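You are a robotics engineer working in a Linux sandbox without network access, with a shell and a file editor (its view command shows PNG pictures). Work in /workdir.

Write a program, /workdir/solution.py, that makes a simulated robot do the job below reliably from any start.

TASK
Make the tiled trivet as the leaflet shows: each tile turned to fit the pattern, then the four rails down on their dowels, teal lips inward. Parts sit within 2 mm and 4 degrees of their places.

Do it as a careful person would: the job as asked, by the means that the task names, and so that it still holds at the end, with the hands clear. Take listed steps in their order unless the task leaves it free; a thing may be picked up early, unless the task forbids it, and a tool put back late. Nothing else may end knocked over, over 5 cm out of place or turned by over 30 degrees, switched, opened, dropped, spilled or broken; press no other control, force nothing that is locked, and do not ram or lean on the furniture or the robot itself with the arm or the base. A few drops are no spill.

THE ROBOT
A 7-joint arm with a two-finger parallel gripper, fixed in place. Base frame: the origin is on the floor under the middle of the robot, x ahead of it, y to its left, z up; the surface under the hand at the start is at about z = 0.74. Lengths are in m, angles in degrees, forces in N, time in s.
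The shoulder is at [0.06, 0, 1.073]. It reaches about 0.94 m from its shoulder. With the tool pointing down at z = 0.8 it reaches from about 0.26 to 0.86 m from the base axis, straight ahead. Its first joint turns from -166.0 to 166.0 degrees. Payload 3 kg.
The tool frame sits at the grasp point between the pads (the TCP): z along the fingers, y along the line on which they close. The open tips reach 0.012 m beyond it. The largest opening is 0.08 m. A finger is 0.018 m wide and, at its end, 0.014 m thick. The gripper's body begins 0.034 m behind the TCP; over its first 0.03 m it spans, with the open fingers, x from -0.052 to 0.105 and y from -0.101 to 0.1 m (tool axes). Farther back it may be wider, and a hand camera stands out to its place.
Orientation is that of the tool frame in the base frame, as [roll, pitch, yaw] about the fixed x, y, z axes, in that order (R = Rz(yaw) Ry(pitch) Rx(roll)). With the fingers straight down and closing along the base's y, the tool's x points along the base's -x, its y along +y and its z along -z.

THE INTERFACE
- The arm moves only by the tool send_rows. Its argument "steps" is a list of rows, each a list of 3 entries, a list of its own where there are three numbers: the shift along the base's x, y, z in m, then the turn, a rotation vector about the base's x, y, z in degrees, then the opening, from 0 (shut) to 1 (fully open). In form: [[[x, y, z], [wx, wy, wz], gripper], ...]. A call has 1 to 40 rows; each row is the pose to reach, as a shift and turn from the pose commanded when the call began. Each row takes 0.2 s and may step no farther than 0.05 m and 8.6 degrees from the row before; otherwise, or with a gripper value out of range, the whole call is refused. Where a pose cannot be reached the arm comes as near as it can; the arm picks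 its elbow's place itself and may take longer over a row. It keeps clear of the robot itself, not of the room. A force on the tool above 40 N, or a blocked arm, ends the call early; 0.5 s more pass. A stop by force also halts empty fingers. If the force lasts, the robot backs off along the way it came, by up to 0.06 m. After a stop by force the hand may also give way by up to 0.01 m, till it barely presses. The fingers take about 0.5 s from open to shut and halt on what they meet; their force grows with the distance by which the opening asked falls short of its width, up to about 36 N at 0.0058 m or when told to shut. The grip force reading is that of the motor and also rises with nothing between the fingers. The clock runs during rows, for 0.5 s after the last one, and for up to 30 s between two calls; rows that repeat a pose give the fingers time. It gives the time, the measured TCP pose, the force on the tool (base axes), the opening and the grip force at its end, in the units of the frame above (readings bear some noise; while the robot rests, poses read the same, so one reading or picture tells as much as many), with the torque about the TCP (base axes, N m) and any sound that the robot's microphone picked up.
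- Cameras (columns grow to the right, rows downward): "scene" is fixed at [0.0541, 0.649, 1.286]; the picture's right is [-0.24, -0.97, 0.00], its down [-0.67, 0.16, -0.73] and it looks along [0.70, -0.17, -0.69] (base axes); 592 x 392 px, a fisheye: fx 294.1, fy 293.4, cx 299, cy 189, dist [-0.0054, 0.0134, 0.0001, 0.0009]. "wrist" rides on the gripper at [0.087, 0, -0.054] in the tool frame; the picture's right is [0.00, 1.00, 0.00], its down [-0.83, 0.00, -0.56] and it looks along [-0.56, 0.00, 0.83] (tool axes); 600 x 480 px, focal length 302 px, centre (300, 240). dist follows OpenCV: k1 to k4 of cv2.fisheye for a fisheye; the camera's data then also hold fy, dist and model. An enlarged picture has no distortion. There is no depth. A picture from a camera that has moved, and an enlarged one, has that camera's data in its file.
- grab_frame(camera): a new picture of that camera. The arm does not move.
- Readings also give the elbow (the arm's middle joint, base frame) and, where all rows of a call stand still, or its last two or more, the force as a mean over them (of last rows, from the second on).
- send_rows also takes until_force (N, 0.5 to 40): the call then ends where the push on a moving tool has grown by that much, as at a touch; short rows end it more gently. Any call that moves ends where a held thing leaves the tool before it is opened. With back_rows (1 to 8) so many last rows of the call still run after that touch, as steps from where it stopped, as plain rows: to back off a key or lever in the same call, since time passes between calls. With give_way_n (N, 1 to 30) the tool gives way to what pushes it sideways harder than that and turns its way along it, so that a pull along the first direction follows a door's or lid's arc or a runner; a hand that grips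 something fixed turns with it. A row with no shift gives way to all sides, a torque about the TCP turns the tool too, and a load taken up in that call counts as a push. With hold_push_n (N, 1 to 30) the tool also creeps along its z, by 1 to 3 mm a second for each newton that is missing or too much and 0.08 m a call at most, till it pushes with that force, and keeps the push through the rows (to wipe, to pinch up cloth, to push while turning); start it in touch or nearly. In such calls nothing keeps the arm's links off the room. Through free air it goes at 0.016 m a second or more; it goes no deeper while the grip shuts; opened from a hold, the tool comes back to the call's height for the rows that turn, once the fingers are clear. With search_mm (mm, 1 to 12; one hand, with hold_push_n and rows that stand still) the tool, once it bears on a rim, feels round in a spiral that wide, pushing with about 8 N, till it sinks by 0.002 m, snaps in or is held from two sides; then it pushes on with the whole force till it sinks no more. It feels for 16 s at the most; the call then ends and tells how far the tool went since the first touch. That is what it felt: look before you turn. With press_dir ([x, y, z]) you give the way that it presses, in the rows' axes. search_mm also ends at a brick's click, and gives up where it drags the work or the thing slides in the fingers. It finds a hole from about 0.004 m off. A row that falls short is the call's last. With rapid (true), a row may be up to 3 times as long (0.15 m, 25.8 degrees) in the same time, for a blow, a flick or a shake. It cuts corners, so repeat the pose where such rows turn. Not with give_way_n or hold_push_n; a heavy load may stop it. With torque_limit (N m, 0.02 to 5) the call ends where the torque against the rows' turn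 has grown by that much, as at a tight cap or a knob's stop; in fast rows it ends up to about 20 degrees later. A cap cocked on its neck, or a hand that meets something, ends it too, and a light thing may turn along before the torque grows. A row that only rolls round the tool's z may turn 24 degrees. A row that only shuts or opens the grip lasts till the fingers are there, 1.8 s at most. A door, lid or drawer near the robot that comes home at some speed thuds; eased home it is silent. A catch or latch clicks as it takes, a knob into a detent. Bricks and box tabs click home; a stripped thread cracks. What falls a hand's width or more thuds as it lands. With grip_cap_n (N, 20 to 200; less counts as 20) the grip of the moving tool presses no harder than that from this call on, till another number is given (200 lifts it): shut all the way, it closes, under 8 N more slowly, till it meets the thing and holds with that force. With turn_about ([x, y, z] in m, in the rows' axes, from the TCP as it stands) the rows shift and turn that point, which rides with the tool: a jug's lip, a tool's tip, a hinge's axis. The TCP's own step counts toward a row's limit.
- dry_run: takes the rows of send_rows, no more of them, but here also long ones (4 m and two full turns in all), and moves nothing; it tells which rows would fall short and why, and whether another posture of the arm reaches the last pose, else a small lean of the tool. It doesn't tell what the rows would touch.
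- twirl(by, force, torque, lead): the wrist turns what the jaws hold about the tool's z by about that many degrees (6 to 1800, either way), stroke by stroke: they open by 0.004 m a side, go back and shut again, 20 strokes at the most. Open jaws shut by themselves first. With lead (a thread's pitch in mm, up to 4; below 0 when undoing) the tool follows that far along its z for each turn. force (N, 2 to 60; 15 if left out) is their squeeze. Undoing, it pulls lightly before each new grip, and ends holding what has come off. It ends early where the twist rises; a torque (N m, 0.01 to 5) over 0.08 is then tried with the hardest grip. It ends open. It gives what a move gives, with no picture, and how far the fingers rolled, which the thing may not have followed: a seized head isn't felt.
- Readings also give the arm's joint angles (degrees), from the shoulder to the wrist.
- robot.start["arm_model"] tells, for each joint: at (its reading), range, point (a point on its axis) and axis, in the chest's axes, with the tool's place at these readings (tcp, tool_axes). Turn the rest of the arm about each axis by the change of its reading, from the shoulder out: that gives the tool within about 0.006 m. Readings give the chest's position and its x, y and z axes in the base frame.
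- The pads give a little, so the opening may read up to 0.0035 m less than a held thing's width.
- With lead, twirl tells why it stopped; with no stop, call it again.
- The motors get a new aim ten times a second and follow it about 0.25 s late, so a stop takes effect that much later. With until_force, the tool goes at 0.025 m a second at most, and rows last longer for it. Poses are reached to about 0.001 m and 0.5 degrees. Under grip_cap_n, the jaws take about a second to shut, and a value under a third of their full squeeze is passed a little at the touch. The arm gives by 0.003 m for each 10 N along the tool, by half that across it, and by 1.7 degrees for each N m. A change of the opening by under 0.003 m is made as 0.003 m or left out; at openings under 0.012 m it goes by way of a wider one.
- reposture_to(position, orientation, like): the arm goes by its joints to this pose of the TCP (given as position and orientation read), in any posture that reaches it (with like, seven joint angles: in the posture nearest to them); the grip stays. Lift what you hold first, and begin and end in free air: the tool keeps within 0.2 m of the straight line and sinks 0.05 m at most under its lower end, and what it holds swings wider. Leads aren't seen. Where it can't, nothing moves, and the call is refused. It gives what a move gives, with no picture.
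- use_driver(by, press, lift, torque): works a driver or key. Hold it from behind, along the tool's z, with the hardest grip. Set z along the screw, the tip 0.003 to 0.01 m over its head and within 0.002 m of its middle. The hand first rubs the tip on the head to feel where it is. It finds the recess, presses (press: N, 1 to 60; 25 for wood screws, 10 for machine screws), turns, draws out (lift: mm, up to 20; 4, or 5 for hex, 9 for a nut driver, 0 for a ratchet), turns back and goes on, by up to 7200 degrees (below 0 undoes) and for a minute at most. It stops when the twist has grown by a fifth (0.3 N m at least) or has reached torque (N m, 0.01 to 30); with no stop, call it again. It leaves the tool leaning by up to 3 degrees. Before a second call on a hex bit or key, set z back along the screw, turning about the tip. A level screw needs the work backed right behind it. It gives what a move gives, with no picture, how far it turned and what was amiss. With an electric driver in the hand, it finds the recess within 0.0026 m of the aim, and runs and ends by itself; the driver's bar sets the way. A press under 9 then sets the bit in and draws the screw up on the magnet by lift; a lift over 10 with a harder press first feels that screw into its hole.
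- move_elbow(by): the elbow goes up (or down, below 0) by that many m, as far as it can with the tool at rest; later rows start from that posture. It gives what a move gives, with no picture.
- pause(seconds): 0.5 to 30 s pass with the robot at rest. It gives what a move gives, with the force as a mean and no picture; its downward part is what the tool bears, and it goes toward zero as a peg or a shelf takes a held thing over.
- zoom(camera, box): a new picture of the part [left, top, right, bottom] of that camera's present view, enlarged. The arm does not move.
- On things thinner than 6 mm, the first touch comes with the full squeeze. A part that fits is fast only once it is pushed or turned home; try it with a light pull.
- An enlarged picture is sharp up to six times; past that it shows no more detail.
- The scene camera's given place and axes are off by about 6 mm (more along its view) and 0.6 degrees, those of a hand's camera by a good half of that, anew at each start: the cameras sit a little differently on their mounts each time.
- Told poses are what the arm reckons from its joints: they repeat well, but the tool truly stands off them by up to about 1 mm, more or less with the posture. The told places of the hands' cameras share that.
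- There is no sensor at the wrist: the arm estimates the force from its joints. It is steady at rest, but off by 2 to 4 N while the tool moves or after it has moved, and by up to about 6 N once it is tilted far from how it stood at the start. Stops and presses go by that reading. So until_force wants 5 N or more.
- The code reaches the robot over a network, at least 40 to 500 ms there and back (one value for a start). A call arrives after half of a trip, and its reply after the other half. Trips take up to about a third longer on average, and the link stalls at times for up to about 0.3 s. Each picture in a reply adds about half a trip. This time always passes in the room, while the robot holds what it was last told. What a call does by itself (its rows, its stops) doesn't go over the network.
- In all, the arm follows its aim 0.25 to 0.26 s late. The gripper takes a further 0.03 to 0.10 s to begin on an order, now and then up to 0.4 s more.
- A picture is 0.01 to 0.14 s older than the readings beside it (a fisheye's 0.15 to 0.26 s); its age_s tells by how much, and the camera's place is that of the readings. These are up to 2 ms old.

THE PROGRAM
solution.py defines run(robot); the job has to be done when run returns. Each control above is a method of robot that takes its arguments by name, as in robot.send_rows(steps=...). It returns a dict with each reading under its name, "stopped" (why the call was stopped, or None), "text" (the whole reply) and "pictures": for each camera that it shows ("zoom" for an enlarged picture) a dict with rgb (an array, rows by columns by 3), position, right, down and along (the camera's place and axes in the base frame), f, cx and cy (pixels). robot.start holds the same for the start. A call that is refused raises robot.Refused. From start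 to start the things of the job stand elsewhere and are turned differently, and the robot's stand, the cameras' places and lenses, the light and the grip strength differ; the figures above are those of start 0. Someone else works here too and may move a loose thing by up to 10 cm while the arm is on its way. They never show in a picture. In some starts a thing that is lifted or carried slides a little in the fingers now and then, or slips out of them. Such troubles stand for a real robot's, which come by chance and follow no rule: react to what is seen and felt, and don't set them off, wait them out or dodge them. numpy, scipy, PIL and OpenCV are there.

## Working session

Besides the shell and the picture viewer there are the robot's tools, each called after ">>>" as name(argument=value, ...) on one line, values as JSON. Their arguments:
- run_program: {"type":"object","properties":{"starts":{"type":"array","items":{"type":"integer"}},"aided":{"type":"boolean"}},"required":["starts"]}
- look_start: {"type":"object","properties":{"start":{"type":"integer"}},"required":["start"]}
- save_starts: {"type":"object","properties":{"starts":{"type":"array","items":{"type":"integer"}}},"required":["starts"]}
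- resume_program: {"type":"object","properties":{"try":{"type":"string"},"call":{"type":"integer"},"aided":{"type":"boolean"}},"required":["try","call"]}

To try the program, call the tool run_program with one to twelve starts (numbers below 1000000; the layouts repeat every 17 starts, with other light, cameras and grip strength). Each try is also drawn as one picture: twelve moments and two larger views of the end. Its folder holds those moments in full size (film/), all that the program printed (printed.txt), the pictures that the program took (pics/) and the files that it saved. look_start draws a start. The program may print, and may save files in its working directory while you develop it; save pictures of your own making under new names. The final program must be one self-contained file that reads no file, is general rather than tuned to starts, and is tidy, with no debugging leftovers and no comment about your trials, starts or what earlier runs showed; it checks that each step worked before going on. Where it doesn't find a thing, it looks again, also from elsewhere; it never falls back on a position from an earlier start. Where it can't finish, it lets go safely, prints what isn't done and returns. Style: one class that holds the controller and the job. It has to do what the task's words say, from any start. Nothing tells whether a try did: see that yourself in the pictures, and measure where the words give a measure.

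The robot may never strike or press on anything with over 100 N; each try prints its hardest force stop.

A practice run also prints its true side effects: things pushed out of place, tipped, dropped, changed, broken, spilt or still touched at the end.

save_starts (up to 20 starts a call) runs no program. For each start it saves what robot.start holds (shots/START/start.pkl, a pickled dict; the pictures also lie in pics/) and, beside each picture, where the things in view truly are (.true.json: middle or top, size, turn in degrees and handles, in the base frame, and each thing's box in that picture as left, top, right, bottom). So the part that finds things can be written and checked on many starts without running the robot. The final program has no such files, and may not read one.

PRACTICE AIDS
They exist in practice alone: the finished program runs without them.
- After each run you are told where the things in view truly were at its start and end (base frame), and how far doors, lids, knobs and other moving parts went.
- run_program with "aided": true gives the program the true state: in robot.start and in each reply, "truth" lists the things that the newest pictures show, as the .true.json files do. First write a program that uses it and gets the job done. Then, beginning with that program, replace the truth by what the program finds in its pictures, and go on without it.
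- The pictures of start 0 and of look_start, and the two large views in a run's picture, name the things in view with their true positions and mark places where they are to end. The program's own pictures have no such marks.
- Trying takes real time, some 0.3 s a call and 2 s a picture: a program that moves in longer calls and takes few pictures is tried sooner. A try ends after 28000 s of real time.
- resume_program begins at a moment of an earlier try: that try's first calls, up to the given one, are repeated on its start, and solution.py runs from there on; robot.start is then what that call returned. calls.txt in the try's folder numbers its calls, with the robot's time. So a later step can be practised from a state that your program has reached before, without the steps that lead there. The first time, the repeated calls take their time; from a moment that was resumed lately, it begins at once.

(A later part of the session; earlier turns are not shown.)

```bash
cd /workdir && cat dev/03_vision.py
```

```text
# ---------------------------------------------------------------- seeing

def told_camera(picture):
    T = pose(picture["position"])
    T[:3, :3] = Rotation.from_matrix(np.column_stack([picture[k] for k in ("right", "down", "along")])).as_matrix()
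    return T


def make_view(picture, mount_error):
    rgb = cv2.GaussianBlur(picture["rgb"].astype(np.float32), (0, 0), 0.7)
    told = told_camera(picture)
    return SimpleNamespace(rgb=rgb, told=told, camera=told @ twist(mount_error), f=picture["f"],
                           centre=np.array([picture["cx"], picture["cy"]]) - 0.5,
                           hidden=np.zeros(rgb.shape[:2], np.uint8))


def project(view, points):
    local = (np.asarray(points) - view.camera[:3, 3]) @ view.camera[:3, :3]
    return local[..., :2] / np.maximum(local[..., 2:], 1e-3) * view.f + view.centre


def onto_level(view, pixels, height):
    """Where the lines of sight through these pixels meet a level plane."""
    pixels = np.atleast_2d(pixels)
    rays = np.column_stack([(pixels - view.centre) / view.f, np.ones(len(pixels))]) @ view.camera[:3, :3].T
    eye = view.camera[:3, 3]
    return eye + rays * ((height - eye[2]) / np.minimum(rays[:, 2:], -1e-3))


def hide(view, points):
    """Marks the part of the picture that a convex body covers."""
    ahead = points[(points - view.camera[:3, 3]) @ view.camera[:3, 2] > 0.01]
    if len(ahead) > 2:
        cv2.fillConvexPoly(view.hidden, cv2.convexHull(project(view, ahead).astype(np.int32)), 1)


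def behind(view, bodies):
    """A copy of the view in which these bodies are hidden too."""
    view = SimpleNamespace(**{**vars(view), "hidden": view.hidden.copy()})
    for points in bodies:
        hide(view, points)
    return view


def in_sight(view, points, border=3):
    pixels = project(view, points)
    rows, columns = view.hidden.shape
    inside = (pixels >= border).all(-1) & (pixels[..., 0] < columns - border) & (pixels[..., 1] < rows - border)
    index = np.where(inside[..., None], pixels, 0).astype(int)
    return inside & (view.hidden[index[..., 1], index[..., 0]] == 0)


def from_above(view, height, step, around=None, reach=0.6):
    """The picture laid out on a level plane; columns run along x and rows along y."""
    middle = onto_level(view, np.array(view.hidden.shape[::-1]) / 2, height)[0] if around is None else around
    marks = np.arange(-reach, reach, step)
    x, y = np.meshgrid(middle[0] + marks, middle[1] + marks)
    points = np.dstack([x, y, np.full_like(x, height)])
    seen = in_sight(view, points)
    if not seen.any():
        return None
    rows, columns = np.flatnonzero(seen.any(1)), np.flatnonzero(seen.any(0))
    part = np.s_[rows[0]:rows[-1] + 1, columns[0]:columns[-1] + 1]
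    pixels = project(view, points[part]).astype(np.float32)
    spread = 0.4 * view.f * step / max(view.camera[2, 3] - height, 0.05)
    rgb = cv2.GaussianBlur(view.rgb, (0, 0), spread) if spread > 0.6 else view.rgb
    rgb = cv2.remap(rgb, pixels[..., 0], pixels[..., 1], cv2.INTER_LINEAR, borderMode=cv2.BORDER_REPLICATE)
    return SimpleNamespace(rgb=rgb, seen=seen[part], points=points[part], step=step)


def best_matches(plan, kinds, radius, yaws, least):
    """The places where one of the drawings correlates with the plan, best first, as lists of (kind, pose)."""
    half = int(radius / plan.step)
    mask = round_mask(half)

    def spread(picture, kernel):
        return cv2.filter2D(picture, -1, kernel, borderType=cv2.BORDER_REPLICATE)

    rgb = plan.rgb - 128
    power = (spread(rgb * rgb, mask) - spread(rgb, mask) ** 2 / mask.sum()).sum(2)
    norm = np.sqrt(np.maximum(power, 0) + 30 * mask.sum())
    channels = cv2.split(rgb)
    scores = np.array([[sum(map(spread, channels, template(kind, half, plan.step, yaw))) / norm for yaw in yaws]
                       for kind in kinds])
    best = scores.max((0, 1)) * plan.seen
    peaks = np.argwhere((best > least) & (best >= cv2.dilate(best, mask.astype(np.uint8))))
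    return [[(kinds[k], pose(plan.points[row, column], yaws[scores[k, :, row, column].argmax()]))
             for k in np.argsort(-scores[:, :, row, column].max(1))]
            for row, column in sorted(peaks, key=lambda peak: -best[tuple(peak)])]


def find_edges(view, model, T, window):
    """Looks for each edge sample within window (m) of where the pose puts it."""
    points = carry(T, model[:, 0:3])
    eye = view.camera[:3, 3] - points
    usable = in_sight(view, points) & ((model[:, 9:12] @ T[:3, :3].T * eye).sum(1) > 0)
    model, points, eye = model[usable], points[usable], eye[usable]
    normals = model[:, 3:6] @ T[:3, :3].T
    pixels = project(view, points)
    heading = project(view, points + np.cross(T[:3, 2], normals) * 1e-4) - pixels
    across = heading[:, ::-1] * [1, -1] / np.maximum(np.linalg.norm(heading, axis=1, keepdims=True), 1e-12)
    across *= np.sign(((project(view, points + normals * 1e-4) - pixels) * across).sum(1))[:, None]
    found = SimpleNamespace(model=model, across=across, pixels=pixels, good=np.zeros(len(model), bool),
                            scale=np.linalg.norm(eye, axis=1) / view.f)
    if not len(model):
        return found
    width = max(window / np.median(found.scale), 1.5)
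    offsets = np.arange(-np.ceil(width) - 1, np.ceil(width) + 1.25, 0.5)
    spots = pixels[:, None] + across[:, None] * offsets[:, None]
    profile = np.dstack([map_coordinates(view.rgb[..., c], [spots[..., 1], spots[..., 0]], order=1, mode="nearest")
                         for c in range(3)])
    change = profile[:, 2:] - profile[:, :-2]
    step = model[:, None, 6:9] / np.maximum(np.linalg.norm(model[:, None, 6:9], axis=2, keepdims=True), 1)
    size = np.linalg.norm(change, axis=2)
    strength = np.where(step.any(2), (change * step).sum(2), size)
    left, mid, right = strength[:, :-2], strength[:, 1:-1], strength[:, 2:]
    peak = (mid >= left) & (mid > right) & (mid > 2.5) & (mid > 0.6 * size[:, 1:-1])
    best = (peak * mid * np.exp(-(offsets[2:-2] / width) ** 2)).argmax(1)
    pick = np.arange(len(model)), best
    fine = 0.25 * (right[pick] - left[pick]) / np.maximum(2 * mid[pick] - left[pick] - right[pick], 1e-6)
    found.good, found.strength = peak[pick], mid[pick]
    found.pixels = pixels + across * np.where(found.good, offsets[2:-2][best] + fine, 0)[:, None]
    return found


def misses(view, found, T, bloom):
    """How many pixels the found edges lie off the model, where bright areas spill over by BLOOM + bloom."""
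    off = ((project(view, carry(T, found.model[:, :3])) - found.pixels) * found.across).sum(1)
    return off - (BLOOM + bloom) * found.model[:, 6:9].sum(1) / 420


def fit(view, model, start, shift=(0.02, 0.02, 0.02), turn=(20, 20, 20), windows=(4, 2.5, 1.5, 1, 0.7)):
    """Fits an edge model to a picture; shift and turn tell how far it may be off along its own axes.

    Of the model's edges, share is in sight; of those, score was found in place, and support with good contrast.
    The place is uncertain by doubt.
    """
    leeway = np.concatenate([shift, np.radians(turn), [0.3]])
    x = np.zeros(7)
    for window in windows:
        found = find_edges(view, model, start @ twist(x), window * MM)
        if found.good.sum() < 15:
            return SimpleNamespace(T=start, score=0.0, support=0.0, share=0.0, doubt=np.inf)
        tolerance = max(0.3 * window * MM / np.median(found.scale), 0.5)
        for _ in range(3):
            off = misses(view, found, start @ twist(x), x[6])
            slopes = np.column_stack([(misses(view, found, start @ twist(x + d), x[6] + d[6]) - off) / 1e-6
                                      for d in np.eye(7) * 1e-6])
            weight = found.good / (1 + (off / tolerance) ** 2) ** 2 / (2 * tolerance) ** 2
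            stiffness = slopes.T @ (slopes * weight[:, None]) + np.diag(leeway ** -2)
            x = x - np.linalg.solve(stiffness, slopes.T @ (weight * off) + x / leeway ** 2)
    T = start @ twist(x)
    close = found.good & (np.abs(misses(view, found, T, x[6])) < np.maximum(0.7, 0.3 * MM / found.scale))
    return SimpleNamespace(T=T, score=float(close.mean()), share=len(close) / len(model),
                           samples=found.model[:, :2], close=close,
                           support=float((close * np.minimum(found.strength / 15, 1)).mean()),
                           doubt=float(np.sqrt(np.diag(np.linalg.inv(stiffness))[:3].max())))


def fit_part(view, kind, start, holes=1):
    """The tile or rail that lies about at start, or None. A rail has to show so many of its holes."""
    turn = (4, 4, 20) if kind in TILES else (1, 1, 10)
    seen = fit(view, edges(kind), start, (0.02, 0.02, 0.003), turn, (5, 3.5, 2.5))
    seen = fit(view, edges(kind), seen.T, turn=(20, 20, 20) if kind in TILES else (4, 10, 10),
               windows=(3, 2, 1.5, 1, 0.7))
    if kind in RAILS and 0.5 < seen.score < 0.9:
        rolled = fit(view, edges(kind), seen.T, turn=(20, 10, 10), windows=(2, 1.5, 1, 0.7))
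        seen = rolled if rolled.score > seen.score + 0.07 else seen
    if seen.score < (0.8 if kind in TILES else 0.6) or seen.share < 0.4 or not near(start, seen.T, 0.03, 35):
        return None
    if kind in RAILS:
        rims = [seen.close[np.linalg.norm(seen.samples - (side * RAILS[kind].hole, 0), axis=1) < 6 * MM]
                for side in (-1, 1)]
        rates = [rim.mean() for rim in rims if len(rim) > 20]
        if len(rates) < holes or max(rates) < 0.6 or min(rates) < (0.5 if holes == 2 else 0.3):
            return None
    return SimpleNamespace(kind=kind, T=seen.T, score=seen.score, doubt=seen.doubt)


def tile_matches(view, height, around, reach, least):
    plan = from_above(view, height, 2.5 * MM, around, reach)
    return best_matches(plan, TILES, 22 * MM, range(0, 360, 10), least) if plan else []


def leaning_tile(view, point):
    """The tile that leans steeply near a point, or None."""
    fits = []
    for slope, side in product((25, 48), range(0, 360, 45)):
        plane = pose(point, side) @ turned((slope, 0, 0))
        aslant = SimpleNamespace(**{**vars(view), "camera": np.linalg.inv(plane) @ view.camera})
        if unit(aslant.camera[:3, 3])[2] > 0.3:
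            for (kind, T), *_ in tile_matches(aslant, 0.0, (0, 0), 0.045, 0.6)[:1]:
                fits += filter(None, [fit_part(view, kind, plane @ T)])
    return max(fits, key=lambda part: part.score, default=None)


def find_tiles(view, height, around, reach, tipped=False):
    """The tiles in a view; those that are tipped far off the level only if asked for."""
    matches = tile_matches(view, height, around, reach, 0.35 if tipped else 0.5)[:20]
    fits = (next(filter(None, (fit_part(view, *guess) for guess in guesses[:2])), None) for guesses in matches)
    tiles = list(filter(None, fits))
    if tipped:
        level = [tile for tile in tiles if slope_of(tile.T) < 12]
        rest = [T for (_, T), *_ in matches if all(gap(T, tile.T) > 0.035 for tile in level)]
        tiles += filter(None, (leaning_tile(view, T[:3, 3]) for T in rest[:6]))
    return tiles


def teal_strips(plan):
    """The two ends of each straight teal strip in a plan, also where strips touch."""
    red, green, blue = cv2.split(plan.rgb)
    teal = ((np.minimum(green, blue) - red) > 0.2 * green + 4) & plan.seen
    count, labels, stats, _ = cv2.connectedComponentsWithStats(teal.astype(np.uint8))
    normals = np.array([(*polar(1, angle), 0) for angle in range(180)])
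    for label in np.flatnonzero(stats[1:count, cv2.CC_STAT_AREA] > 200) + 1:
        blob = rest = plan.points[labels == label]
        for _ in range(4):
            bands = np.round(normals @ (rest - rest[0]).T / (5 * MM)).astype(int)
            band = max((row == np.bincount(row - row.min()).argmax() + row.min() for row in bands), key=np.sum)
            strip = rest[band]
            for _ in range(3):
                middle = strip.mean(0)
                axes = np.linalg.svd(strip - middle, full_matrices=False)[2]
                strip = blob[np.abs((blob - middle) @ axes[1]) < 4.5 * MM]
            length = (strip - middle) @ axes[0]
            if np.ptp(length) > 0.1:
                yield middle + np.outer([length.min(), length.max()], axes[0])
            rest = rest[np.abs((rest - middle) @ axes[1]) > 6 * MM]
            if len(rest) < 200 or np.ptp(length) < 0.06:
                break


def rail_guesses(view, ends, rise, lean):
    """The kinds and poses of rails whose lip may show between these ends; rise and lean tip them off the level."""
    eye = view.camera[:3, 3]
    for (kind, rail), flip in product(RAILS.items(), (1, -1)):
        first, last = eye + (ends[::flip] - eye) * (1 + np.outer([-rise, rise], rail.lip / (ends[0, 2] - eye[2])))
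        along, seen = unit(last - first), np.linalg.norm(last - first) / 2
        spare = rail.lip - seen
        middles = [eye + ((first + last) / 2 - eye) * rail.lip / seen]
        middles += [first + along * rail.lip, last - along * rail.lip] if 3 * MM < abs(spare) < 0.03 else []
        for middle in middles:
            if -0.03 < middle[2] - ends[0, 2] < 0.045:
                T = pose(middle, bearing(along)) @ turned((0, -np.degrees(np.arcsin(along[2])), 0))
                yield kind, T @ turned((lean, 0, 0)) @ pose((0, -15.5 * MM, 0))


def find_rails(view, height, around, reach, tipped):
    """The rails in a view; those that are tipped far off the level only if asked for."""
    plan = from_above(view, height, MM, around, reach)
    rails = []
    for ends in teal_strips(plan) if plan else []:
        fits = []
        for rise, lean in [(0, 0)] + tipped * [(0.2, 0), (-0.2, 0), (0, 25), (0, -25), (0, 50), (0, -50)]:
            if not any(seen.score > 0.9 for seen in fits):
                guesses = rail_guesses(view, ends, rise, lean)
                fits += filter(None, (fit_part(view, *guess, holes=2) for guess in guesses))
        rails += sorted((seen for seen in fits if seen.score > 0.8), key=lambda seen: seen.score)[-1:]
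    return rails


def same_part(one, other):
    """Whether two sightings lie too close together to be of two parts."""
    doubt = max(one.doubt, other.doubt)
    if one.kind == other.kind and near(one.T, other.T, 3 * MM + 3 * doubt, 6 + doubt / MM):
        return True
    low, high = part_box(other.kind)
    core = part_points(one.kind) * [0.6, 0.6, 0] + part_box(one.kind)[0][2] / 2 * UP
    return clearance(carry(one.T, core), [block(other.T, low - doubt * UP, high + doubt * UP)]) < 0


def fit_bare_board(view, start, places=(np.eye(4),)):
    """The bare board, from a start that is off by up to half a pocket, or by that from one of the places; or None."""
    def best(starts, windows):
        fits = [fit(view, edges("grid"), T, (0.02, 0.02, 0.01), (0.5, 0.5, 10), windows) for T in starts]
        return max(fits, key=lambda seen: seen.support * seen.share ** 0.3).T

    ribs = best([start @ pose((*polar(0.018, angle), 0)) for angle in (45, 135, 225, 315)], (24, 16, 10, 6, 3))
    ribs = best([ribs @ place for place in places], (4, 3, 2, 1.5))
    seen = fit(view, edges("board"), ribs, (0.02, 0.02, 0.01), (1, 1, 5), (3, 2, 1.2, 0.8))
    return seen if seen.support > 0.7 else None


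def find_bare_board(view, height):
    """The fit of the bare board anywhere in the view, or None."""
    plan = from_above(view, height, 5 * MM)
    pockets = [pose((i * PITCH, j * PITCH, 0)) for i in (-1, 0, 1) for j in (-1, 0, 1)]
    pockets += [pose((i * PITCH, j * PITCH, 0), 90) for i in (-0.5, 0.5) for j in (-0.5, 0.5)]
    for (_, start), in best_matches(plan, ["board"], 0.14, range(0, 180, 3), 0.3)[:3] if plan else []:
        seen = fit_bare_board(view, start, pockets)
        if seen and seen.share > 0.2:
            seen.T = levelled(seen.T)
            return seen
    return None


def stand_faces():
    half = SHEET_WIDTH / 2
    return [carry(sheet_of(np.eye(4)), lattice((0, -half, 0), (0, half, SHEET_LENGTH), 0.05)),
            lattice((-STAND_DEPTH, -half, 0), (0, half, 0), 0.05)]


def leaflet_likeness(views, places, yaw, spacing):
    """How well the leaflet's print correlates with the views, summed over them, for a stand at each of the places."""
    points, white = leaflet_print(spacing)
    turn, total = pose(yaw=yaw), np.zeros(len(places))
    for view in views:
        facing = (view.camera[:3, 3] - places) @ sheet_of(turn)[:3, 0] > 0.05
        if facing.any():
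            pixels = project(view, carry(turn, points) + places[facing, None]).astype(np.float32)
            shade = cv2.remap(view.whiteness, pixels, None, cv2.INTER_LINEAR, borderValue=np.nan)
            seen = np.isfinite(shade)
            count = seen.sum(1, keepdims=True) + 1e-6
            shade, drawn = [(part - part.sum(1, keepdims=True) / count) * seen
                            for part in (np.nan_to_num(shade), white * seen)]
            total[facing] += (shade * drawn).sum(1) / np.sqrt(((shade ** 2).sum(1) + 50 * count[:, 0]) * len(white) / 4)
    return total


def fit_stand(views, start):
    """The pose of the leaflet's stand that suits the views best near a start, and how well it does."""
    def stand_at(x):
        return start @ pose((x[0], x[1], 0), 200 * x[2])

    def misfit(x):
        return -leaflet_likeness(views, stand_at(x)[None, :3, 3], yaw_of(stand_at(x)), 6 * MM)[0]

    best = minimize(misfit, np.zeros(3), method="Nelder-Mead",
                    options=dict(initial_simplex=0.01 * np.eye(4, 3), xatol=0.3 * MM, fatol=0.002))
    return SimpleNamespace(T=stand_at(best.x), score=-best.fun)


def find_stand(views, board):
    """The pose of the leaflet's stand, which faces the board, or None."""
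    def best_fit(poses):
        return max((fit_stand(views, T) for T in poses), key=lambda seen: seen.score)

    for view in views:
        view.whiteness = np.where(view.hidden, np.float32(np.nan), cv2.GaussianBlur(view.rgb.min(2), (0, 0), 1.5))
    starts = []
    for yaw in range(0, 360, 6):
        foot = pose(board[:3, 3] - BOARD_THICK * UP, yaw)
        places = carry(foot, lattice((-0.6, -0.7, 0), (-0.1, 0.7, 0), 0.02))
        likeness = leaflet_likeness(views, places, yaw, 0.026)
        starts += [(likeness[k], pose(places[k], yaw)) for k in np.argsort(likeness)[-3:]]
    best = best_fit(T for _, T in sorted(starts, key=lambda start: -start[0])[:10])
    best = best_fit(best.T @ pose((0, columns * SHEET_COLUMN, 0)) for columns in range(-2, 3))
    return best.T if best.score > 0.7 else None


def calibrate(views, board):
    """The camera's error on its mount and the board's pose from views of the board; None if they don't agree.

    The views can't tell a higher camera from a higher board, so the board's height is taken as it is given.
    """
    def board_at(x):
        return pose(board[:3, 3] + (x[6], x[7], 0), yaw_of(board) + np.degrees(x[8]))

    def residuals(x):
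        for view, _ in sightings:
            view.camera = view.told @ twist(x[:6])
        return np.concatenate([misses(view, found, board_at(x), x[9])[found.good] for view, found in sightings])

    fits = [(view, fit_bare_board(view, board)) for view in views]
    sightings = [(view, find_edges(view, edges("board"), seen.T, 0.8 * MM)) for view, seen in fits if seen]
    if len(sightings) < 4:
        return None
    x = least_squares(residuals, np.zeros(10), x_scale=[1e-3] * 9 + [1], loss="soft_l1", f_scale=0.5).x
    return (x[:6], board_at(x)) if np.percentile(np.abs(residuals(x)), 70) < 0.6 else None
```

```bash
cd /workdir && sed -n 1,470p dev/05_job.py
```

```text
class TrivetMaker:
    """Drives the robot through the job. A step that doesn't work raises RuntimeError and is planned afresh."""

    def __init__(self, robot):
        self.robot = robot
        self.troubles = RuntimeError, np.linalg.LinAlgError, robot.Refused
        self.arm = read_arm(robot.start)
        self.note(robot.start)
        self.camera_to_tool = np.linalg.inv(told_camera(robot.start["pictures"]["wrist"])) @ self.tool
        self.opening = FULL_OPENING
        self.mount = np.zeros(6)
        self.table = TABLE_HEIGHT
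        self.board = None
        self.stand = None
        self.wide_views = []
        self.mats = []
        self.loose = []
        self.vacated = []
        self.failures = []
        self.held = None
        self.seats = [SimpleNamespace(kind=kind, place=place, taken=None, berth=0.5 * MM * (kind == "long rail"))
                      for kind, place in leaflet_steps()]

    # ------------------------------------------------------------ the job

    def make(self):
        try:
            self.survey()
            self.calibrate_camera()
            self.find_parts()
            self.complete([seat for seat in self.seats if seat.kind in TILES])
            self.complete(self.seats)
            print("The trivet is made.")
        except self.troubles as trouble:
            print(f"Stopped: {trouble}. Not in place:",
                  ", ".join(seat.kind for seat in self.seats if seat.taken is None) or "nothing known")
        self.finish()

    def complete(self, seats):
        for _ in range(3):
            for seat in seats:
                self.fill(seat)
            if self.review():
                return
        raise RuntimeError("parts keep leaving their places")

    def fill(self, seat):
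        setbacks = 0
        for _ in range(30):
            if seat.taken is not None or setbacks >= 15:
                break
            try:
                self.work_on(seat)
            except self.troubles as trouble:
                print(f"{seat.kind}: {trouble}")
                setbacks += 1
                self.recover()
        if seat.taken is None:
            raise RuntimeError(f"a {seat.kind} could not be put in its place")

    def work_on(self, seat):
        """Takes the next step toward filling a seat."""
        if self.held is None:
            if self.overreach() > 6 * MM:
                self.draw_board()
                return
            stray = next((part for part in self.loose if self.nearly_in(seat, part)), None)
            if stray and (self.sits_well(seat, stray.T) or not self.plan_grasp(stray, seat)):
                self.loose = without(self.loose, [stray])
                self.opening = FULL_OPENING / 2
                self.go(raised(self.fingertip_pose(stray.T[:3, 3]), HOVER))
                self.check_seat(seat)
                return
            parts = self.wanted(seat)
            plan = self.best_grasp(parts, seat) or self.second_choice(parts[0], seat)
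            if plan is None:
                self.drag(parts[0])
                return
            self.take(plan, seat)
        self.held.tries_left -= 1
        if self.held.tries_left < 0:
            self.failures.append(self.board @ seat.place @ self.held.grip)
            self.set_aside()
        elif self.held.kind == seat.kind and not self.lying_in(seat) and self.plan_release(self.held.grip, seat):
            self.put(seat)
        else:
            self.set_aside()

    def recover(self):
        """Gets the hand free of the table and looks for whatever has gone astray."""
        try:
            if self.held is not None and not self.gripping():
                self.held = None
                self.set_fingers(FULL_OPENING)
            self.rise()
            if self.held is None:
                self.search(self.tool[:3, 3])
        except self.troubles as trouble:
            print(f"While recovering: {trouble}")

    def finish(self):
        """Lets go of what is held and takes the hand away."""
        if self.held is not None and self.gripping():
            try:
                self.set_aside()
            except self.troubles:
                self.feel_down(raised(self.tool, -self.headroom(self.tool) - BOARD_THICK - CARRY_HEIGHT))
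                self.release()
        self.held = None
        self.follow(glide(self.tool, self.lifted(self.tool, 0.1)))
        self.set_fingers(FULL_OPENING)

    # ------------------------------------------------------------ moving

    def note(self, reading, expected=None):
        self.reading = reading
        T = pose(reading["position"])
        T[:3, :3] = Rotation.from_euler("xyz", reading["orientation"], degrees=True).as_matrix()
        self.note_pose(T, expected)

    def note_pose(self, T, expected):
        """The arm scatters a little about its aim, from which the next rows count; so small misses count by half."""
        self.tool = self.aim = T
        if expected is not None and near(T, expected, 1.2 * MM, 0.8):
            self.aim = moved_to(turned(turn_between(T, expected) / 2) @ T, (T + expected)[:3, 3] / 2)

    def follow(self, poses, **options):
        """Sends the tool through the poses; False if it was stopped or fell short."""
        while poses:
            turns = np.array([turn_between(self.aim, T) for T in poses[:39]])
            count = int(np.cumprod(np.linalg.norm(turns, axis=1) < 165).sum())
            rows = [[(T[:3, 3] - self.aim[:3, 3]).tolist(), turn.tolist(), self.opening / FULL_OPENING]
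                    for T, turn in zip(poses[:count], turns)]
            end, poses = poses[count - 1], poses[count:]
            self.note(self.robot.send_rows(steps=rows + rows[-1:], **options), end)
            if self.reading["stopped"] or not near(self.tool, end, 0.008, 1.0 if poses else 3.0):
                return False
        return True

    def check_load(self):
        if self.held is not None and not self.gripping():
            raise RuntimeError(f"the {self.held.kind} slipped out of the fingers")

    def require(self, arrived):
        self.check_load()
        if not arrived:
            raise RuntimeError(f"the arm didn't get through ({self.reading['stopped'] or 'it fell short'})")

    def go(self, goal, planned=None):
        """Takes the tool to a goal, from where the arm can move straight on into the planned posture."""
        planned = planned or self.best_posture(goal)
        if planned is None:
            raise RuntimeError("a place is out of reach")
        now = self.posture()
        wanted = np.clip(min(self.room(now), self.room(planned)) - 3 * MM, 0.0, 0.02)
        for way in self.ways_to(goal):
            postures = postures_along(self.arm, now, way + glide(goal, planned.tool))
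            if (postures and self.strain(postures[-1]) < self.strain(planned) + 1
                    and all(self.room(posture) > wanted for posture in postures)):
                if self.follow(way) or self.reading["stopped"]:
                    return self.require(not self.reading["stopped"])
                break
        return self.go_by_joints(goal, planned, wanted)

    def go_by_joints(self, goal, planned, wanted):
        """Lifts the hand, turns the joints to the planned posture above the goal, and comes down to it."""
        for extra in (0.03, 0.08, 0.16, 0.3):
            self.rise(extra)
            above = self.lifted(goal, extra)
            ascent = postures_along(self.arm, planned, glide(planned.tool, above))
            if not ascent:
                continue
            start, end = self.posture().joints, ascent[-1].joints
            sweep = [posture_at(self.arm, joints) for joints in np.linspace(start, end, 41)]
            if all(self.room(posture) > wanted and self.headroom(posture.tool) > 0 for posture in sweep):
                for joints in np.linspace(start, end, int(np.abs(end - start).max() / 80) + 2)[1:-1]:
                    self.reposture(posture_at(self.arm, joints).tool, joints)
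                self.reposture(above, end)
                return self.require(near(above, goal, MM, 1) or self.follow(glide(self.tool, goal, 0.02)))
        raise RuntimeError("there is no free way to go")

    def reposture(self, T, like):
        angles = Rotation.from_matrix(T[:3, :3]).as_euler("xyz", degrees=True)
        self.note(self.robot.reposture_to(position=T[:3, 3].tolist(), orientation=angles.tolist(), like=like.tolist()))
        self.require(not self.reading["stopped"])

    def withdraw(self, goal):
        """A straight move away from the work, which may fall short."""
        self.require(self.follow(glide(self.tool, goal, 0.02)) or not self.reading["stopped"])

    def rise(self, extra=0.0):
        T = self.lifted(self.tool, extra)
        if T[2, 3] > self.tool[2, 3] + MM:
            self.withdraw(T)

    def settle(self, goal, within=0.4 * MM):
        """A short straight move, repeated until the arm reads the goal."""
        for _ in range(3):
            if near(self.aim, goal, within, 0.3):
                return
            self.require(self.follow(glide(self.tool, goal, 0.015)))

    def feel_down(self, goal, force=TOUCH_FORCE):
        """Moves slowly toward the goal until the tool meets something; gives the way that was left."""
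        self.follow(glide(self.tool, goal, 2 * MM), until_force=force)
        return self.tool[2, 3] - goal[2, 3]

    def set_fingers(self, opening):
        self.opening = min(opening, FULL_OPENING)
        self.note(self.robot.send_rows(steps=[[[0, 0, 0], [0, 0, 0], self.opening / FULL_OPENING]]), self.aim)

    def gripping(self):
        return self.reading["grip_width"] > 6 * MM

    def release(self):
        self.set_fingers(self.reading["grip_width"] + 2 * FINGER_ROOM)
        self.held = None

    def posture(self):
        return posture_at(self.arm, np.array(self.reading["joint angles"]))

    def azimuth(self, position):
        return bearing(position - self.arm.shoulder)

    def radius(self, position):
        return np.linalg.norm((position - self.arm.shoulder)[:2])

    def spin_to(self, goal):
        """The turn about the vertical that takes the tool to the goal within the range of the last joint."""
        middle = self.arm.limits[6].mean()
        roll = middle + wrap(self.azimuth(goal[:3, 3]) - yaw_of(goal) - middle) - self.reading["joint angles"][6]
        rough = self.azimuth(goal[:3, 3]) - self.azimuth(self.tool[:3, 3]) - roll
        return rough + wrap(yaw_of(goal) - yaw_of(self.tool) - rough)

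    def hand_points(self):
        """The hand and what it holds, in the tool's frame."""
        points = [body_points(), *finger_points(round(self.reading["grip_width"], 3))]
        if self.held is not None:
            points.append(carry(np.linalg.inv(self.held.grip), part_points(self.held.kind)))
        return np.vstack(points)

    def headroom(self, T):
        """How much higher the hand and its load are than they must be to pass over everything on the table."""
        return carry(T, self.hand_points())[:, 2].min() - self.table - BOARD_THICK - CARRY_HEIGHT

    def lifted(self, T, extra=0.0):
        return raised(T, max(0.0, extra - self.headroom(T)))

    def arm_room(self, posture):
        return clearance(link_balls(self.arm, posture), self.leaflet_blocks()) - LINK_RADIUS

    def room(self, posture):
        """How far the arm, the hand and its load keep from the leaflet."""
        return min(self.arm_room(posture), clearance(carry(posture.tool, self.hand_points()), self.leaflet_blocks()))

    def ways_to(self, goal):
        """Ways to the goal, the plainest first: up, across with the turn made on the way or at one end, down."""
        spin = self.spin_to(goal)
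        hubs = [None] if self.board is None else [None, self.board[:3, 3]]
        for extra, hub, early in product((0.0, 0.05), hubs, (None, True, False)):
            start, end = self.lifted(self.tool, extra), self.lifted(goal, extra)
            if hub is not None:
                position = np.array([hub[0], hub[1], max(start[2, 3], end[2, 3])])
            else:
                position = {None: (start + end)[:3, 3] / 2, True: start[:3, 3], False: end[:3, 3]}[early]
            if early is None:
                turning = glide(start, end, np.inf, spin)
                halfway = moved_to(turning[(len(turning) - 1) // 2], position)
                done = spin * ((len(turning) - 1) // 2 + 1) / len(turning)
            else:
                halfway, done = moved_to(end if early else start, position), spin * early
            across = glide(start, halfway, spin=done) + glide(halfway, end, spin=spin - done)
            way = glide(self.tool, start, 0.02) + [self.lifted(T) for T in across] + glide(end, goal, 0.02)
            yield [T for before, T in zip([self.tool] + way, way) if not near(before, T, 0.05 * MM, 0.01)] or [goal]

    # ------------------------------------------------------------ what stands where

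    def leaflet_blocks(self):
        if self.stand is None:
            return []
        return [block(sheet_of(self.stand), (-0.05, -SHEET_WIDTH / 2, 0), (0, SHEET_WIDTH / 2, SHEET_LENGTH)),
                block(self.stand, (-STAND_DEPTH, -SHEET_WIDTH / 2, 0), (0, SHEET_WIDTH / 2, 0.008))]

    def seated(self):
        return [SimpleNamespace(kind=seat.kind, T=self.board @ seat.taken, doubt=0.0)
                for seat in self.seats if seat.taken is not None]

    def blocks(self, around, apart=None):
        """The solid things within a hand's span of a pose."""
        dowels = [seat.place @ pose((side * RAILS[seat.kind].hole, 0, -RAIL_THICK))
                  for seat in self.seats if seat.kind in RAILS for side in (-1, 1)]
        berth = DOWEL_RADIUS + MM
        things = [block(self.board @ T, (-berth, -berth, 0), (berth, berth, DOWEL_HEIGHT + 3 * MM)) for T in dowels]
        things += [block(part.T, *part_box(part.kind)) for part in self.loose + self.seated() if part is not apart]
        things += [block(self.board, (*-BOARD_HALF, -BOARD_THICK), (*BOARD_HALF, 0)),
                   block(self.board, (-2 * PITCH, -1.5 * PITCH, 0), (2 * PITCH, 1.5 * PITCH, RIB_HEIGHT)),
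                   block(pose(self.table * UP), (-2, -2, -1), (2, 2, 0))]
        return [body for body in things if clearance(around[None, :3, 3], [body]) < 0.16] + self.leaflet_blocks()

    def lying_over(self, kind, T, depth):
        """The loose parts that reach into the shaft over a part's outline, which begins so deep under its top."""
        low, high = part_box(kind)
        shaft = [block(T, (*low[:2] + MM, -depth), (*high[:2] - MM, 0.05))]
        return [part for part in self.loose if part.T is not T and clearance(solid(part), shaft) < 0]

    def lying_in(self, seat):
        return self.lying_over(seat.kind, self.board @ seat.place, TILE_THICK - MM)

    def overreach(self):
        """How much too far out the board lies for the rails that are still to go on it."""
        places = [carry(self.board, seat.place[:3, 3]) for seat in self.seats
                  if seat.kind in RAILS and seat.taken is None]
        return max(map(self.radius, places), default=0.0) - RAIL_REACH

    def missing(self):
        """The kinds of which fewer lie about than are still needed."""
        have = [part.kind for part in self.loose + [self.held] if part is not None]
        need = [seat.kind for seat in self.seats if seat.taken is None]
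        return {kind for kind in need if have.count(kind) < need.count(kind)}

    # ------------------------------------------------------------ looking

    def look(self):
        view = make_view(self.robot.grab_frame(camera="wrist")["pictures"]["wrist"], self.mount)
        self.note_pose(view.told @ self.camera_to_tool, self.aim)
        for points in finger_points(round(self.reading["grip_width"], 3)):
            hide(view, carry(self.tool, points))
        return self.past_leaflet(view)

    def past_leaflet(self, view):
        return view if self.stand is None else behind(view, [carry(self.stand, face) for face in stand_faces()])

    def glances(self):
        """A view from where the hand is, then views with the hand turned, for glaze can mirror a lamp."""
        yield self.look()
        here = self.lifted(self.tool, 0.01)
        for yaw, tilt in ((35, 0), (-35, 0), (0, 20), (0, -15)):
            T = moved_to(pose(yaw=yaw) @ here @ turned((0, tilt, 0)), here[:3, 3])
            if self.comfortable(T):
                self.go(self.lifted(T))
                yield self.look()

    def comfortable(self, T):
        posture = posture_for(self.arm, T)
        return posture is not None and posture.spare > 10 and posture.stretch < 0.708 and self.room(posture) > 0.02

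    def views_of(self, target, distance, count, tilts=(15, 0, 30, -15)):
        """Views of a point from up to so many sides."""
        options = [viewpoint(target, distance, self.azimuth(target) + yaw, tilt)
                   for yaw in range(-90, 181, 45) for tilt in tilts]
        options = [T for T in options if self.comfortable(T)
                   and clearance(np.linspace(target, carry(T, CAMERA_PLACE), 12)[2:], self.leaflet_blocks()) > 0]
        for _ in range(count):
            if not options:
                return
            T = min(options, key=lambda T: abs(self.spin_to(T)) + abs(slope_of(T) - tilts[0]))
            self.go(T)
            yield self.look()
            options = [other for other in options if abs(wrap(yaw_of(other) - yaw_of(T))) > 60]

    def wide_view(self, azimuth, radius=0.40):
        self.go(hand((*(self.arm.shoulder[:2] + polar(radius, azimuth)), self.table + 0.51), azimuth, 12))
        return self.look()

    def survey(self):
        """Finds the board and the leaflet from high up."""
        self.require(self.follow(glide(self.tool, raised(self.tool, self.table + 0.51 - self.tool[2, 3]))))
        side = 1 if self.azimuth(self.tool[:3, 3]) > 0 else -1
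        boards = []
        for azimuths, radius in (((45, 0, -45), 0.4), ((-90, -22, 22, 90), 0.5)):
            views = [self.wide_view(side * azimuth, radius) for azimuth in azimuths]
            self.wide_views += views
            boards += filter(None, (find_bare_board(view, self.table + BOARD_THICK) for view in views))
            if boards:
                self.board = max(boards, key=lambda seen: seen.support * seen.share).T
                self.stand = find_stand(self.wide_views, self.board)
                if self.stand is not None:
                    return
        if not boards:
            raise RuntimeError("the board is nowhere to be seen")

    def calibrate_camera(self):
        """Learns how the camera sits from views of the board, and its height over the fingertips from a touch."""
        self.opening = 0.0
        for _ in range(3):
            if not self.find_board():
                continue
            middle = self.board[:3, 3]
            views = [*self.views_of(middle, 0.24, 4, (0,)), *self.views_of(middle, 0.16, 2, (0,))]
            result = calibrate(views, self.board)
            if result:
                break
        else:
            raise RuntimeError("the board could not be measured")
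        self.mount, board = result
        self.board = board
        self.table = board[2, 3] - BOARD_THICK
        for x in (-0.5, 0.5, -1.5):
            touch = hand(carry(board, (x * PITCH, 0, TIP)), yaw_of(self.tool))
            self.go(raised(touch, 0.02))
            error = self.feel_down(raised(touch, -0.016)) - 0.016
            self.follow(glide(self.tool, raised(touch, 0.03)))
            if abs(error) < 0.014:
                self.mount[:3] += (touch @ np.linalg.inv(self.camera_to_tool))[2, :3] * error
                self.board = raised(board, error)
                self.table += error
                return
        raise RuntimeError("the board is not where the camera shows it")

    def find_parts(self):
        for view in self.wide_views:
            view.camera = view.told @ twist(self.mount)
        if self.stand is not None:
            self.stand = fit_stand(self.wide_views, pose((*self.stand[:2, 3], self.table), yaw_of(self.stand))).T
        for view in self.wide_views:
            self.take_stock(self.past_leaflet(view), self.board[:3, 3], 0.7)
        for kinds in (RAILS, TILES):
            places = [part.T[:3, 3] for part in self.loose if part.kind in kinds]
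            if places:
                middle = (np.min(places, axis=0) + np.max(places, axis=0)) / 2
                for view in self.views_of(middle, 0.3, 1):
                    self.take_stock(view, middle, 0.3)
        self.search(self.tool[:3, 3])
        self.outline_mats()

    def outline_mats(self):
        """The mats show too faintly to be fitted; they are taken to reach a little past the parts that lie on them."""
        for kinds in (TILES, RAILS):
            points = [solid(part) for part in self.loose if part.kind in kinds and self.lies_on_mat(part)]
            if points:
                middle, size, yaw = cv2.minAreaRect(np.vstack(points)[:, :2].astype(np.float32))
                half = np.array(size) / 2 + 0.012
                self.mats.append(block(pose((*middle, self.table), yaw), (*-half, 0), (*half, MAT_THICK)))

    def lies_on_mat(self, part):
        return slope_of(part.T) == 0 and abs(solid(part)[:, 2].min() - self.table - MAT_THICK) < 4 * MM

    def search(self, around):
        """Looks for missing parts: near a place first, then all over the table."""
        if not self.missing():
            return
        self.opening = 0.0
        around = np.array([around[0], around[1], self.table + 0.02])
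        wide = (self.wide_view(self.azimuth(self.board[:3, 3]) + turn, 0.5) for turn in (-40, 0, 40))
        for views, reach in ((self.views_of(around, 0.3, 2), 0.3), (self.views_of(self.board[:3, 3], 0.3, 2), 0.3),
                             (wide, 0.7)):
            for view in views:
                self.measure_board(view)
                self.take_stock(view, None, reach)
                if not self.missing():
                    return

    def take_stock(self, view, around, reach, height=None):
        """Brings the list of loose parts up to date from a view, and gives those that the view shows.

        With no place to look around, the whole view is searched, for tipped parts too.
        """
        height = self.table + 0.022 if height is None else height
        sightings = [fit_part(view, part.kind, part.T) for part in self.loose
                     if np.linalg.norm(part.T[:3, 3] - view.camera[:3, 3]) < 2.5 * reach]
        astray = self.missing() if around is None else set()
        sightings += find_tiles(view, height, around, reach, not astray.isdisjoint(TILES))
        sightings += find_rails(view, height, around, max(reach, 0.2), not astray.isdisjoint(RAILS))
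        shown = []
        for part in sorted(filter(None, sightings), key=lambda part: part.doubt / part.score ** 3):
            if any(same_part(part, other) for other in shown + self.seated()):
                continue
            if slope_of(part.T) < 1.5 + part.doubt / (0.8 * MM):
                part.T = levelled(part.T)
            twins = [other for other in without(self.loose, shown) if same_part(part, other)]
```

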